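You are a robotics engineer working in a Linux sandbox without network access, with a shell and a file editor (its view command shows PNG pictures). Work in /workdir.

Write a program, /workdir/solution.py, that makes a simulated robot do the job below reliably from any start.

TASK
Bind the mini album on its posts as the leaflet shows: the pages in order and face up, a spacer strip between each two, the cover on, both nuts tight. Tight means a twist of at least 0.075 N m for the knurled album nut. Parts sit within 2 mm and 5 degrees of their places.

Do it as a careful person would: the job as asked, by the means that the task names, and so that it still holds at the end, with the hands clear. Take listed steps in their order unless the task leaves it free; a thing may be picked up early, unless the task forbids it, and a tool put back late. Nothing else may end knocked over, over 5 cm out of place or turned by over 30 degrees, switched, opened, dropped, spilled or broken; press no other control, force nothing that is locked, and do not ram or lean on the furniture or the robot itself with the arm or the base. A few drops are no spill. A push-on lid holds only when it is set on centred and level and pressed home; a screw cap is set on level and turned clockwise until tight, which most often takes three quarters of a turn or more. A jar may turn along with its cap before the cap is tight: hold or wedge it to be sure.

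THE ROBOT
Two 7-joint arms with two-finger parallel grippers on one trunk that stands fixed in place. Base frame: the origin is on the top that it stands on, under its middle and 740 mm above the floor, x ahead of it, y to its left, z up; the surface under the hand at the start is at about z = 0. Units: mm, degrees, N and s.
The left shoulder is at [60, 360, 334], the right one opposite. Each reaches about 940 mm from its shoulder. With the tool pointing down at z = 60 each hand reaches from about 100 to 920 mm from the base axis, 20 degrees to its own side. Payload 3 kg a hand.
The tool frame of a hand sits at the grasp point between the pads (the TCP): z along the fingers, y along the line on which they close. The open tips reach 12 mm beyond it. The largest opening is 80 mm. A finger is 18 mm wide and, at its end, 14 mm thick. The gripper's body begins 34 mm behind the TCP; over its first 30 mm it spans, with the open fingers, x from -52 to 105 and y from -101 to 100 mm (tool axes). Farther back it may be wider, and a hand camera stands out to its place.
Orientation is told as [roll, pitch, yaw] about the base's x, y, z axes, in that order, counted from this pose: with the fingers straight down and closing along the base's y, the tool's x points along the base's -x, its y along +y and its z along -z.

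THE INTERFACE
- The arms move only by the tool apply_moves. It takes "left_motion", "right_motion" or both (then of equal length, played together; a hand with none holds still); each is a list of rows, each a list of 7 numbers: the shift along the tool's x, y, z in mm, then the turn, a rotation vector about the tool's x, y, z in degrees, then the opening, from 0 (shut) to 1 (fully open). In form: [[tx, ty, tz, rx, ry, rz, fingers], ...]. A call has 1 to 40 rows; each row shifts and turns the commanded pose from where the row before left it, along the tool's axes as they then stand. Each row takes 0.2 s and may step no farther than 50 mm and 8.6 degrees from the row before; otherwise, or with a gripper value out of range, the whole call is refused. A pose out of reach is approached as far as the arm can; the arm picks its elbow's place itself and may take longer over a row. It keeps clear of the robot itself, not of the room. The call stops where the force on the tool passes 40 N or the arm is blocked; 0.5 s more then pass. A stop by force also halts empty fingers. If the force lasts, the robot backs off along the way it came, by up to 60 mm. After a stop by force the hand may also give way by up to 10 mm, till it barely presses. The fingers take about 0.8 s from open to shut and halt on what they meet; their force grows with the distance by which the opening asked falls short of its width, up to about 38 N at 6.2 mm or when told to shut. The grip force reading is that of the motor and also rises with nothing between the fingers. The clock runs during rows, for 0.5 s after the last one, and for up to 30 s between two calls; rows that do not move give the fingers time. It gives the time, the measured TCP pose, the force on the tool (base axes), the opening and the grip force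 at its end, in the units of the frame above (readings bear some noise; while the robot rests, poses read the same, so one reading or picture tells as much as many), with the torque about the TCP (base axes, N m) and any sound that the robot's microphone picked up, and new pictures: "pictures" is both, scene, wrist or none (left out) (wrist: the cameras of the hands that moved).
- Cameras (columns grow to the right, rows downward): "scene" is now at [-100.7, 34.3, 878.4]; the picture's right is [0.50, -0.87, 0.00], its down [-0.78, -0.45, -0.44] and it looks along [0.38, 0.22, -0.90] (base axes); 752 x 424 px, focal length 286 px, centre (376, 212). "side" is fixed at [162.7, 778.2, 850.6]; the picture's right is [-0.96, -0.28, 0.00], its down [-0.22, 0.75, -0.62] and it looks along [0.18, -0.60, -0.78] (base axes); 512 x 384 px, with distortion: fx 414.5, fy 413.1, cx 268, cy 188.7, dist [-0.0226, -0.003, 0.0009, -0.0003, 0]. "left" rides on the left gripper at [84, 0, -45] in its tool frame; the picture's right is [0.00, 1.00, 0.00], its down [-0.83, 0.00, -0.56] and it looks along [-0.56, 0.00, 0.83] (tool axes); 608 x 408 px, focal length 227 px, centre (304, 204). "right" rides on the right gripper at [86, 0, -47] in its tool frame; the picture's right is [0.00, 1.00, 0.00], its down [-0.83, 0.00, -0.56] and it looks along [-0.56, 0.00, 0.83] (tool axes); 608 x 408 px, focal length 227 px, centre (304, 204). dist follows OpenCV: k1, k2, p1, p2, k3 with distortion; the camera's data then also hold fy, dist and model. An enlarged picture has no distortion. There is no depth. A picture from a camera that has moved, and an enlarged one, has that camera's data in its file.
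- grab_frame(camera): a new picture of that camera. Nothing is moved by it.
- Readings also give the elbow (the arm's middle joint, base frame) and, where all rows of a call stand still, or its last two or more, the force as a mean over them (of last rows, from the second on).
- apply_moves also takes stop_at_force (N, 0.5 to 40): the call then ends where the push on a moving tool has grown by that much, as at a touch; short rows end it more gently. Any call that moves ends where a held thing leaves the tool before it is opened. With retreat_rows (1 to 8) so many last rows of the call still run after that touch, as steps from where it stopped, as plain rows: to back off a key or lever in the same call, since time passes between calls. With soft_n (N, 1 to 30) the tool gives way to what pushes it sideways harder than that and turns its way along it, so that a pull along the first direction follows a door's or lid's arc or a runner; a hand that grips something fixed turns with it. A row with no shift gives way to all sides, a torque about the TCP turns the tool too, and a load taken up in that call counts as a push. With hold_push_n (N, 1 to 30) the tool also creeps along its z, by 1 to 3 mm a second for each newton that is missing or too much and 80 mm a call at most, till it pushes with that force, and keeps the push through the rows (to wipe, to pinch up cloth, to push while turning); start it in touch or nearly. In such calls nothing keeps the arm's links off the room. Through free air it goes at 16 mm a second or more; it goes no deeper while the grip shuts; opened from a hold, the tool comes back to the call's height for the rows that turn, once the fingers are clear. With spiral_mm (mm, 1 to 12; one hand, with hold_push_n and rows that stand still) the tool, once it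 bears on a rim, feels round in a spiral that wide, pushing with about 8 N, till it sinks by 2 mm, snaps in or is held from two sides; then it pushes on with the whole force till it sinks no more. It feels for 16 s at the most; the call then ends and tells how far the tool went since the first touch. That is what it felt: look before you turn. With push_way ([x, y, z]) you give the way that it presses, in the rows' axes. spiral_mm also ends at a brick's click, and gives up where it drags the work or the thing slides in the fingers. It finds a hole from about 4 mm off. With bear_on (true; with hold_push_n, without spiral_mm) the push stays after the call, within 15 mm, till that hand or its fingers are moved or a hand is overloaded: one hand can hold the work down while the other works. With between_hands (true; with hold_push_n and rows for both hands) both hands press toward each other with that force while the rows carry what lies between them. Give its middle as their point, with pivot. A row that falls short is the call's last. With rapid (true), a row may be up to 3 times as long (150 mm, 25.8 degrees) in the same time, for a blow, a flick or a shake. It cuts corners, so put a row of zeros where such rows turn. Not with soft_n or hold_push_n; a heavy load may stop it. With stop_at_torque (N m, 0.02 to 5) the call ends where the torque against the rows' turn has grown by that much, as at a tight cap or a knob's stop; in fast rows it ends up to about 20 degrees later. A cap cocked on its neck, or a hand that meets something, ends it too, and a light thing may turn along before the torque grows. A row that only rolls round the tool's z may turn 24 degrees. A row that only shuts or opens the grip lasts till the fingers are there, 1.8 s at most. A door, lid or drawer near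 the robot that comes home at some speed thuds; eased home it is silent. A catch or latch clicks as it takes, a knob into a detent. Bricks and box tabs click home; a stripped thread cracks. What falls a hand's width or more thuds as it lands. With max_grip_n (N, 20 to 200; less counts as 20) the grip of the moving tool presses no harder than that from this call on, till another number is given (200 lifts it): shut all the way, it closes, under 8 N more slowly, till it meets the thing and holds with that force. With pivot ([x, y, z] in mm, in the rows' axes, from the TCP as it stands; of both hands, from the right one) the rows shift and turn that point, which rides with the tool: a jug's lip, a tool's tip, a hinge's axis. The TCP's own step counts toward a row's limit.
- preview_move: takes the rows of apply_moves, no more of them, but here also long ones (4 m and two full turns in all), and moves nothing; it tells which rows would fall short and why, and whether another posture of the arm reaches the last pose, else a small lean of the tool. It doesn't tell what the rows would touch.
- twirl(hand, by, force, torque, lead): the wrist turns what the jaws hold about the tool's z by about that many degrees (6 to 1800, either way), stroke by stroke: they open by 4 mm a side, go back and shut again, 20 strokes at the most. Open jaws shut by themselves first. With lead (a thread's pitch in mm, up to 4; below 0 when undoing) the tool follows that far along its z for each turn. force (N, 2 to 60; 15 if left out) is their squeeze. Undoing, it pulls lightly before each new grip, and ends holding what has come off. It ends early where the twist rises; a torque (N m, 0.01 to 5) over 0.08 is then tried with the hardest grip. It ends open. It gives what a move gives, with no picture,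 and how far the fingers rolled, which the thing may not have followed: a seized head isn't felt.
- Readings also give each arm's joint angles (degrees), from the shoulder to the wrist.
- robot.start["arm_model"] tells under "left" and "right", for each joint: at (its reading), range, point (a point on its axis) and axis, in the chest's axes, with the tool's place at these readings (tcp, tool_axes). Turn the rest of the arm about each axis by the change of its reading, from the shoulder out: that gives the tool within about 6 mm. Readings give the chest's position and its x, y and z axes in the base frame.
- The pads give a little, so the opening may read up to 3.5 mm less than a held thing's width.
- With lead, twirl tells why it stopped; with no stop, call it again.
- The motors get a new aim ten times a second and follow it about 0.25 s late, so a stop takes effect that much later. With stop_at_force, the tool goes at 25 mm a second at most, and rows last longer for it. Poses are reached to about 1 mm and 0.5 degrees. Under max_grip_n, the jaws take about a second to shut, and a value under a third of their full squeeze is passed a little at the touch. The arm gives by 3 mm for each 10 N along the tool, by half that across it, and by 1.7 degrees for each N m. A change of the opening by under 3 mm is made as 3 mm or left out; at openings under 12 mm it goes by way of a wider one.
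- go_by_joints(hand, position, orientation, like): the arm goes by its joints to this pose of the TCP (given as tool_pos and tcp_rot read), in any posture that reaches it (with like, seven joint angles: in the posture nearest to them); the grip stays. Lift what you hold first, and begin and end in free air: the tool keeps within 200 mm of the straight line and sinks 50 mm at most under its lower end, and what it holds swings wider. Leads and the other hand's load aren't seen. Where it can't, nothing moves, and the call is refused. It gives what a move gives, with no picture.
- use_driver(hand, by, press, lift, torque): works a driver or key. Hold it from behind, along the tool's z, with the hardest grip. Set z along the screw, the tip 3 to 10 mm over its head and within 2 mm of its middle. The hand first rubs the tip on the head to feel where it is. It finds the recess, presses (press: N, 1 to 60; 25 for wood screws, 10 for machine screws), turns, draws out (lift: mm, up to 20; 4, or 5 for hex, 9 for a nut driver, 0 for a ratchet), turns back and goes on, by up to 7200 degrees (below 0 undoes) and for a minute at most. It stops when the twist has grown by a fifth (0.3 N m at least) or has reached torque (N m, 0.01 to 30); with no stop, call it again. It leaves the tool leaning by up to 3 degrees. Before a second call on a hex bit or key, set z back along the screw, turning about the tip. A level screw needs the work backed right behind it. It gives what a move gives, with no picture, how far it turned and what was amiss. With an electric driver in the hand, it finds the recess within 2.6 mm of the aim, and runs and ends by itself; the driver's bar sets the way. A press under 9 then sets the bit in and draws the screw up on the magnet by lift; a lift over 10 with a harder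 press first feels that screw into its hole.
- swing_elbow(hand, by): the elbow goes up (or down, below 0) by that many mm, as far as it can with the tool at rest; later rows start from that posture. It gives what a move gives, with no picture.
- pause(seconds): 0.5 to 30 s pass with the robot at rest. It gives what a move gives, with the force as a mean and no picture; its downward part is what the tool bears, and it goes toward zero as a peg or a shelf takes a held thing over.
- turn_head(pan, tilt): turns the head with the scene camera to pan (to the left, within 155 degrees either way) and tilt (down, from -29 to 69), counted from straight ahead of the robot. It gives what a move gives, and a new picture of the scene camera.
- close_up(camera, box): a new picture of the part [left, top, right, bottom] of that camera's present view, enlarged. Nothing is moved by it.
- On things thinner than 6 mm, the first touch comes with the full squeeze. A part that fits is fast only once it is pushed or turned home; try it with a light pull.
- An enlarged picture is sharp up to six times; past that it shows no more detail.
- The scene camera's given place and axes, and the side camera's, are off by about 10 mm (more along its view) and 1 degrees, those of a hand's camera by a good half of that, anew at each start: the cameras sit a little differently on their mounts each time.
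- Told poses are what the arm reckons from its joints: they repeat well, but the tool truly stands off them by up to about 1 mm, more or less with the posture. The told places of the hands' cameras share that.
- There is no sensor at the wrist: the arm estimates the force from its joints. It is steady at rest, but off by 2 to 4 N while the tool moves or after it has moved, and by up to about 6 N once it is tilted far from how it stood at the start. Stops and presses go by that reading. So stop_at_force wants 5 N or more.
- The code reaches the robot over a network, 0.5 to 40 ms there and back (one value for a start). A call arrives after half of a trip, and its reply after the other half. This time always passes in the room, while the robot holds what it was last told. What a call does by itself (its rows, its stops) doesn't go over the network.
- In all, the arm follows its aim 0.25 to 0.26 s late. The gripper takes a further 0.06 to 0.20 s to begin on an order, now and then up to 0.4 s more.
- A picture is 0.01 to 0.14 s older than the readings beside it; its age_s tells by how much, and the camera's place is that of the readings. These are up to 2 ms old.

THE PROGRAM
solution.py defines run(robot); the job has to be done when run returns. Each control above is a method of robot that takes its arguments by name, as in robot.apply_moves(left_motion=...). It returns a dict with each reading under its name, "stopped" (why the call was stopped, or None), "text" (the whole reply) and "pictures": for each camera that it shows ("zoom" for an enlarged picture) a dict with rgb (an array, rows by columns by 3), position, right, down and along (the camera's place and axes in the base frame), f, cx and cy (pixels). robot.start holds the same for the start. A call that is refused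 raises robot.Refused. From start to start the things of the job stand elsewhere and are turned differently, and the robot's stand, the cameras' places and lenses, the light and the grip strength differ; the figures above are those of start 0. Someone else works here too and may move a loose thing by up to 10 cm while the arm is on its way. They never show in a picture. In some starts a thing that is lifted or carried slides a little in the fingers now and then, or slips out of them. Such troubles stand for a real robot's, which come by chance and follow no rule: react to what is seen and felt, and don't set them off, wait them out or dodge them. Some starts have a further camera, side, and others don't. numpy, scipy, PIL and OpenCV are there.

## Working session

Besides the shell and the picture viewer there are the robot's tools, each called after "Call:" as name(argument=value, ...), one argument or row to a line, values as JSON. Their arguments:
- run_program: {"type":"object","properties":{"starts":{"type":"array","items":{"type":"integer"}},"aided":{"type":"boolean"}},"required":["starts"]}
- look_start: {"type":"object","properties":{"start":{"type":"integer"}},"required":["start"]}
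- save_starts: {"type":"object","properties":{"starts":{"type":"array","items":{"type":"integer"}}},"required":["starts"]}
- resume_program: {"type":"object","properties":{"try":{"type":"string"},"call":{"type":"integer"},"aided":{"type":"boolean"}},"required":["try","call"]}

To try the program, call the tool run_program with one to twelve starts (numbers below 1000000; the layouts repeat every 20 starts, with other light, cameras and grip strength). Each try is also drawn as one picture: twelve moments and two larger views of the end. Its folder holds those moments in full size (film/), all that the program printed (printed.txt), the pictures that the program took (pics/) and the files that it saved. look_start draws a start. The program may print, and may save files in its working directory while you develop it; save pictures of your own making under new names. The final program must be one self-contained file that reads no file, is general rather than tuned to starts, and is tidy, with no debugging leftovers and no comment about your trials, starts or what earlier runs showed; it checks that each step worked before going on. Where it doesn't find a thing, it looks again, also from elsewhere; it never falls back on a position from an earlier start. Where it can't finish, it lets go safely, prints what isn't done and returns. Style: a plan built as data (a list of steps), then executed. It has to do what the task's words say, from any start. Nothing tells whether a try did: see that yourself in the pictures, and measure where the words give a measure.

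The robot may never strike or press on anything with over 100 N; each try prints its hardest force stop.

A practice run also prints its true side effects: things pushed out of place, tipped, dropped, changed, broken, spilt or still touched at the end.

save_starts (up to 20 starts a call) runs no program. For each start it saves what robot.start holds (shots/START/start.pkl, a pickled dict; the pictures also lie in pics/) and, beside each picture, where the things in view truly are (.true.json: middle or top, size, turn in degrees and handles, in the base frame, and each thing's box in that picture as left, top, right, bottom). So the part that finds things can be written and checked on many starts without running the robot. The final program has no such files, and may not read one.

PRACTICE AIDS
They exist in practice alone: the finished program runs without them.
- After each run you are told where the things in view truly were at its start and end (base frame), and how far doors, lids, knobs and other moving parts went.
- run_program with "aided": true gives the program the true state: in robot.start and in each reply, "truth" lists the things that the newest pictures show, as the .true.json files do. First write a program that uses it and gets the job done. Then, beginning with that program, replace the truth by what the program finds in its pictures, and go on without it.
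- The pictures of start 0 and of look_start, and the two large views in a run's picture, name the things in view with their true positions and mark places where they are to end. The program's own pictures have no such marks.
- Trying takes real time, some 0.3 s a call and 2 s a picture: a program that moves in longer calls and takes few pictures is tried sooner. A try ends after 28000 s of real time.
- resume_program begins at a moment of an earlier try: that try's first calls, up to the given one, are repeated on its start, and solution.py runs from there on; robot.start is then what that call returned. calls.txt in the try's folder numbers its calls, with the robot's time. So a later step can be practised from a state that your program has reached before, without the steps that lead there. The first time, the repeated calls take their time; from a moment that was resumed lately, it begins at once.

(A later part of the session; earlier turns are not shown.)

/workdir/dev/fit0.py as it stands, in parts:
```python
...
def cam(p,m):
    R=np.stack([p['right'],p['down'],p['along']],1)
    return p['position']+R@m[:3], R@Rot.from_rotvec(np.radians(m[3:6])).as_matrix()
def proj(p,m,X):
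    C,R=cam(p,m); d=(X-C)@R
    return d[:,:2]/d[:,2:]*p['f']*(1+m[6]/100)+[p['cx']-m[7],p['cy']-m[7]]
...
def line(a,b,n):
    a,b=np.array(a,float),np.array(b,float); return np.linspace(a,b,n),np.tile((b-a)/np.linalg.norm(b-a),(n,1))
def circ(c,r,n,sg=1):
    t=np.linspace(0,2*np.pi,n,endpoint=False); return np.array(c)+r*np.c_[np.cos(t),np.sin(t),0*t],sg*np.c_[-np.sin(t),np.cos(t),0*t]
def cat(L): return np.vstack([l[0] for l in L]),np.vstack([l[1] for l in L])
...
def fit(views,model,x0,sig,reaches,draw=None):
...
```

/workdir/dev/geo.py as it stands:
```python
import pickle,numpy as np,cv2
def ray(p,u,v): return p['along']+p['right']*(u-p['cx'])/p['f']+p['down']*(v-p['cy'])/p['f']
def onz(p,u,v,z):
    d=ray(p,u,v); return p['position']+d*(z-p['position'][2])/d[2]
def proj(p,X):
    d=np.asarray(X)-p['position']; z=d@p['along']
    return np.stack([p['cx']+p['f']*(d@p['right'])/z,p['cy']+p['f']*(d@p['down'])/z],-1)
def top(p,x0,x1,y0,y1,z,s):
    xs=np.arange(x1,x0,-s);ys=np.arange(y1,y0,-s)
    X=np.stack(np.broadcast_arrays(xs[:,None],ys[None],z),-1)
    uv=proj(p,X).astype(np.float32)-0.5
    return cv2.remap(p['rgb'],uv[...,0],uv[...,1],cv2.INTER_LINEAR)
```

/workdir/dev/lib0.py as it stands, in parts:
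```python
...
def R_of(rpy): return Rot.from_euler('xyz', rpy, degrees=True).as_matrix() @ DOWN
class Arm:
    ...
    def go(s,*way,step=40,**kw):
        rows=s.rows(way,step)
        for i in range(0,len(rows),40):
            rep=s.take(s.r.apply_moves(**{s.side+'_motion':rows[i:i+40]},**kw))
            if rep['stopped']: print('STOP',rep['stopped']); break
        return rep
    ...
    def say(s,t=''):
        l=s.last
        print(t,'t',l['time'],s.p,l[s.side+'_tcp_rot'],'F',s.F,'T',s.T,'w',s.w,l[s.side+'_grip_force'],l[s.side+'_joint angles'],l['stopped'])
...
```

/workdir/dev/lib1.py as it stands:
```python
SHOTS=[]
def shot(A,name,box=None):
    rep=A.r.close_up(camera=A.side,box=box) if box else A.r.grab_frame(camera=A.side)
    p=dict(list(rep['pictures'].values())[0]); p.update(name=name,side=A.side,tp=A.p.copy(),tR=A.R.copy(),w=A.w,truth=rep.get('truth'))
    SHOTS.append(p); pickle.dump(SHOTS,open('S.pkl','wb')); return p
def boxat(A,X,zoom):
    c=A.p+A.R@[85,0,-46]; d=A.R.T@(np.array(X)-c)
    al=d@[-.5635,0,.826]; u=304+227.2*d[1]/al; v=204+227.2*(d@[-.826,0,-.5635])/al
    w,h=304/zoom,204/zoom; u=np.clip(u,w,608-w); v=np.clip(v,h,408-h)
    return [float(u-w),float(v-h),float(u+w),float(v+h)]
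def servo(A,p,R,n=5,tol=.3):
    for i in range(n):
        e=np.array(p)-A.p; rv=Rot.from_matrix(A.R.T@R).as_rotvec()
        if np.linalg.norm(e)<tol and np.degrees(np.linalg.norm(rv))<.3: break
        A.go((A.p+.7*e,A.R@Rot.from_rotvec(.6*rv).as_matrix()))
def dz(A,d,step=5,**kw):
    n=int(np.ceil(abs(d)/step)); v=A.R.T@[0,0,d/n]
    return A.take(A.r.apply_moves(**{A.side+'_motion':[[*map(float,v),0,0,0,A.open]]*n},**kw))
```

```bash
cd /workdir; python3 -c "
import pickle,cv2,numpy as np
S=pickle.load(open('runs/008_start0/S.pkl','rb'))
for p in S: print(p['name'],[(t['centre'],t['yaw']) for t in p['truth'] if 'blue' in t['name']],end='; ')
ims=[]
for s in range(20):
    im=cv2.imread(f'shots/{s}/pics/000_left.png')[::-1,::-1]
    ims.append(cv2.resize(im,(380,255),interpolation=cv2.INTER_AREA))
for s in (0,1,2,3,5):
    S={p['name']:p for p in pickle.load(open(f'runs/008_start{s}/S.pkl','rb'))}
    ims.append(cv2.resize(S['spacer_lift']['rgb'][::-1,::-1,::-1],(380,255),interpolation=cv2.INTER_AREA))
cv2.imwrite('dev/a.png',np.vstack([np.hstack(ims[i:i+5]) for i in range(0,25,5)]))
"
```

```text
c0 [([340.0, -20.0, 18.0], -90.0)]; c1 [([340.0, -20.0, 18.0], -90.0)]; c2 [([340.0, -20.0, 18.0], -90.0)]; c3 [([340.0, -20.0, 18.0], -90.0)]; c4 [([340.0, -20.0, 18.0], -90.0)]; blue_look [([340.0, -20.0, 18.0], -90.0)]; blue_lift [([339.0, -20.0, 68.0], -90.0)]; blue_carry [([440.0, 171.0, 68.0], -90.0)]; spacer_look [([355.0, -19.0, 18.0], -89.0)]; spacer_lift [([355.0, -19.0, 18.0], -89.0)]; spacer_carry [([355.0, -19.0, 18.0], -89.0)]; cover_look [([355.0, -19.0, 18.0], -89.0)]; cover_lift [([356.0, -18.0, 18.0], -89.0)]; cover_carry [([356.0, -18.0, 18.0], -89.0)]; yellow_look [([347.0, -18.0, 18.0], -90.0)]; yellow_lift [([347.0, -18.0, 18.0], -90.0)]; yellow_carry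 [([347.0, -18.0, 18.0], -90.0)]; 
```

View /workdir/dev/a.png

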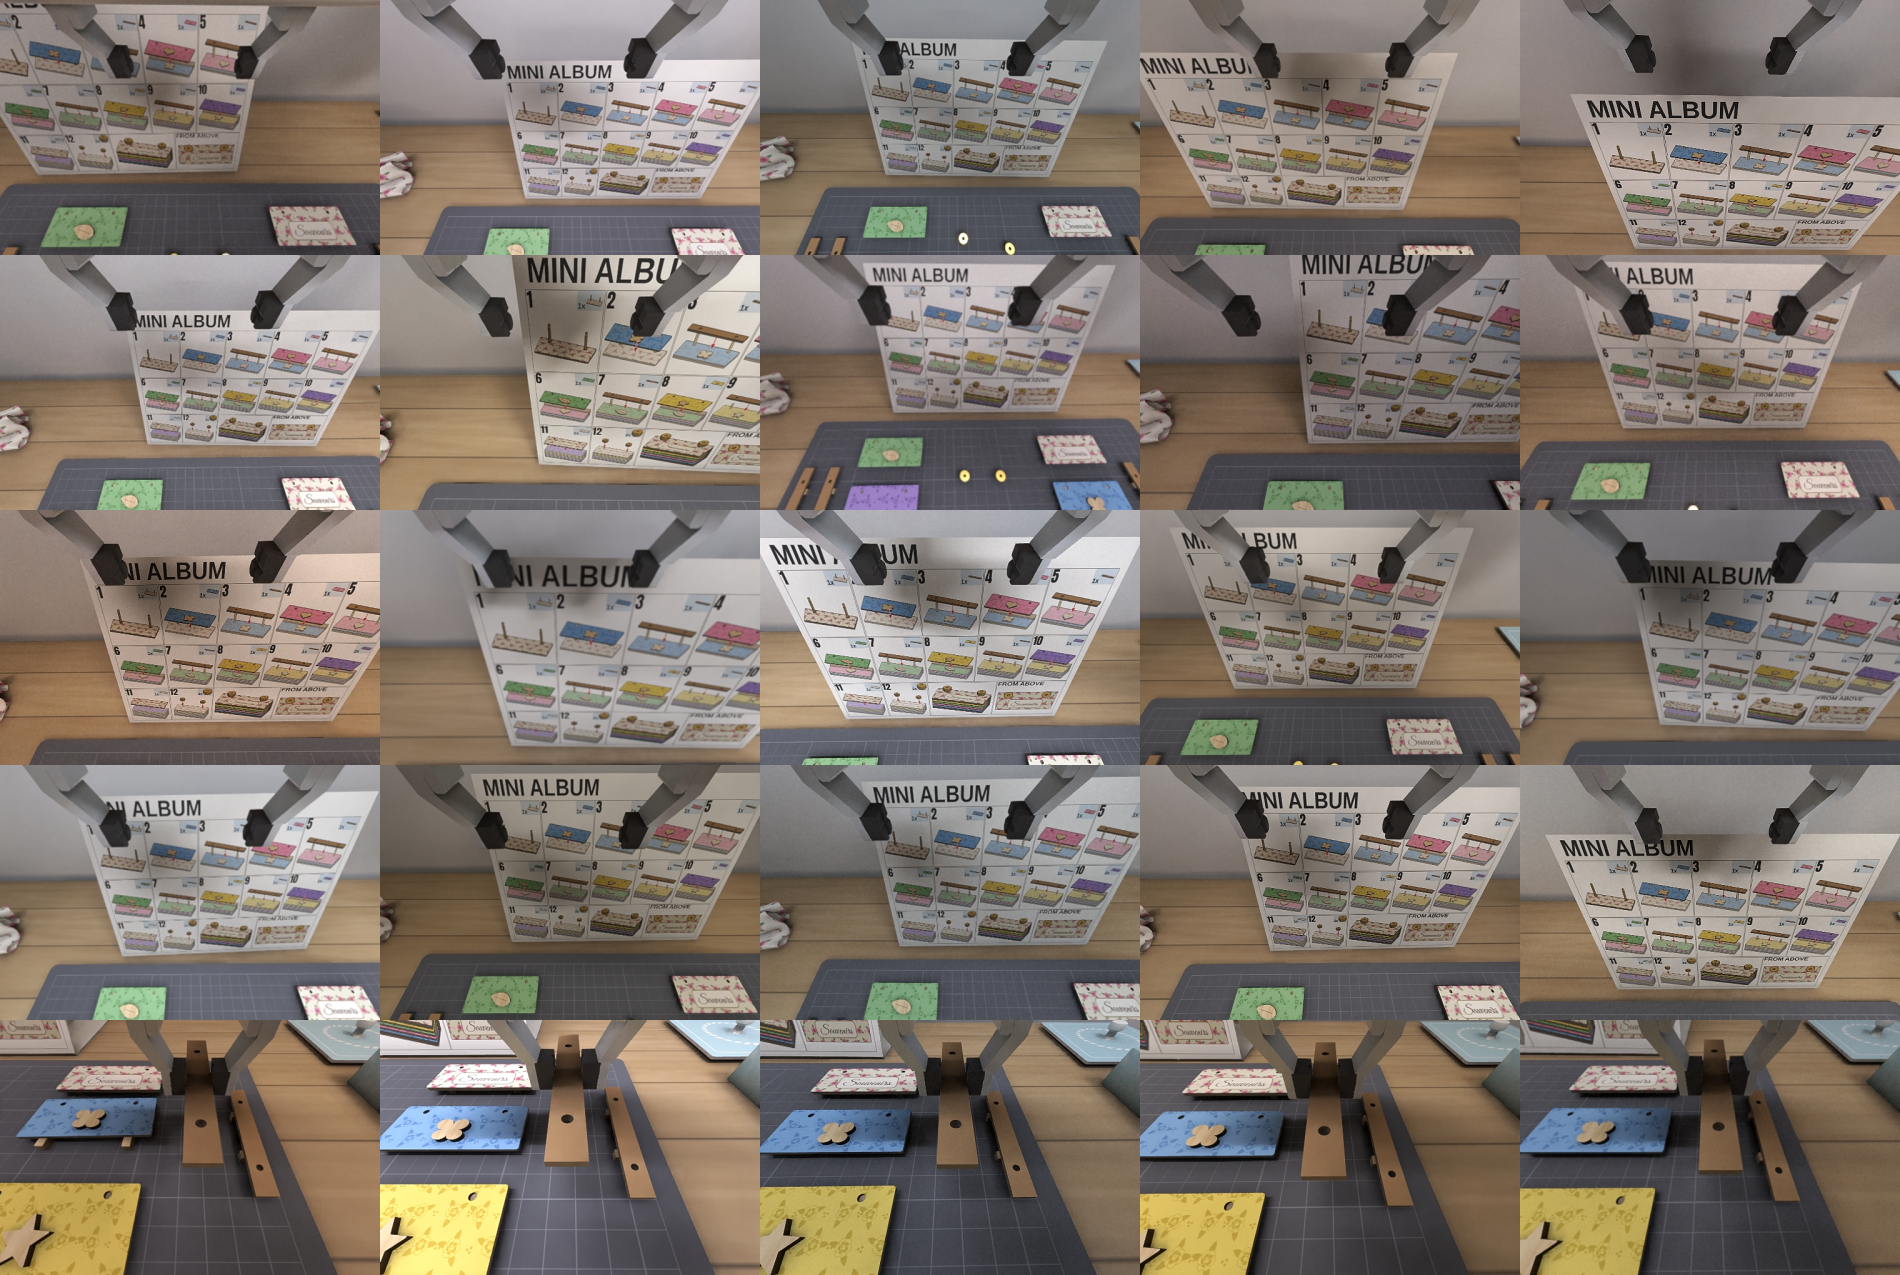

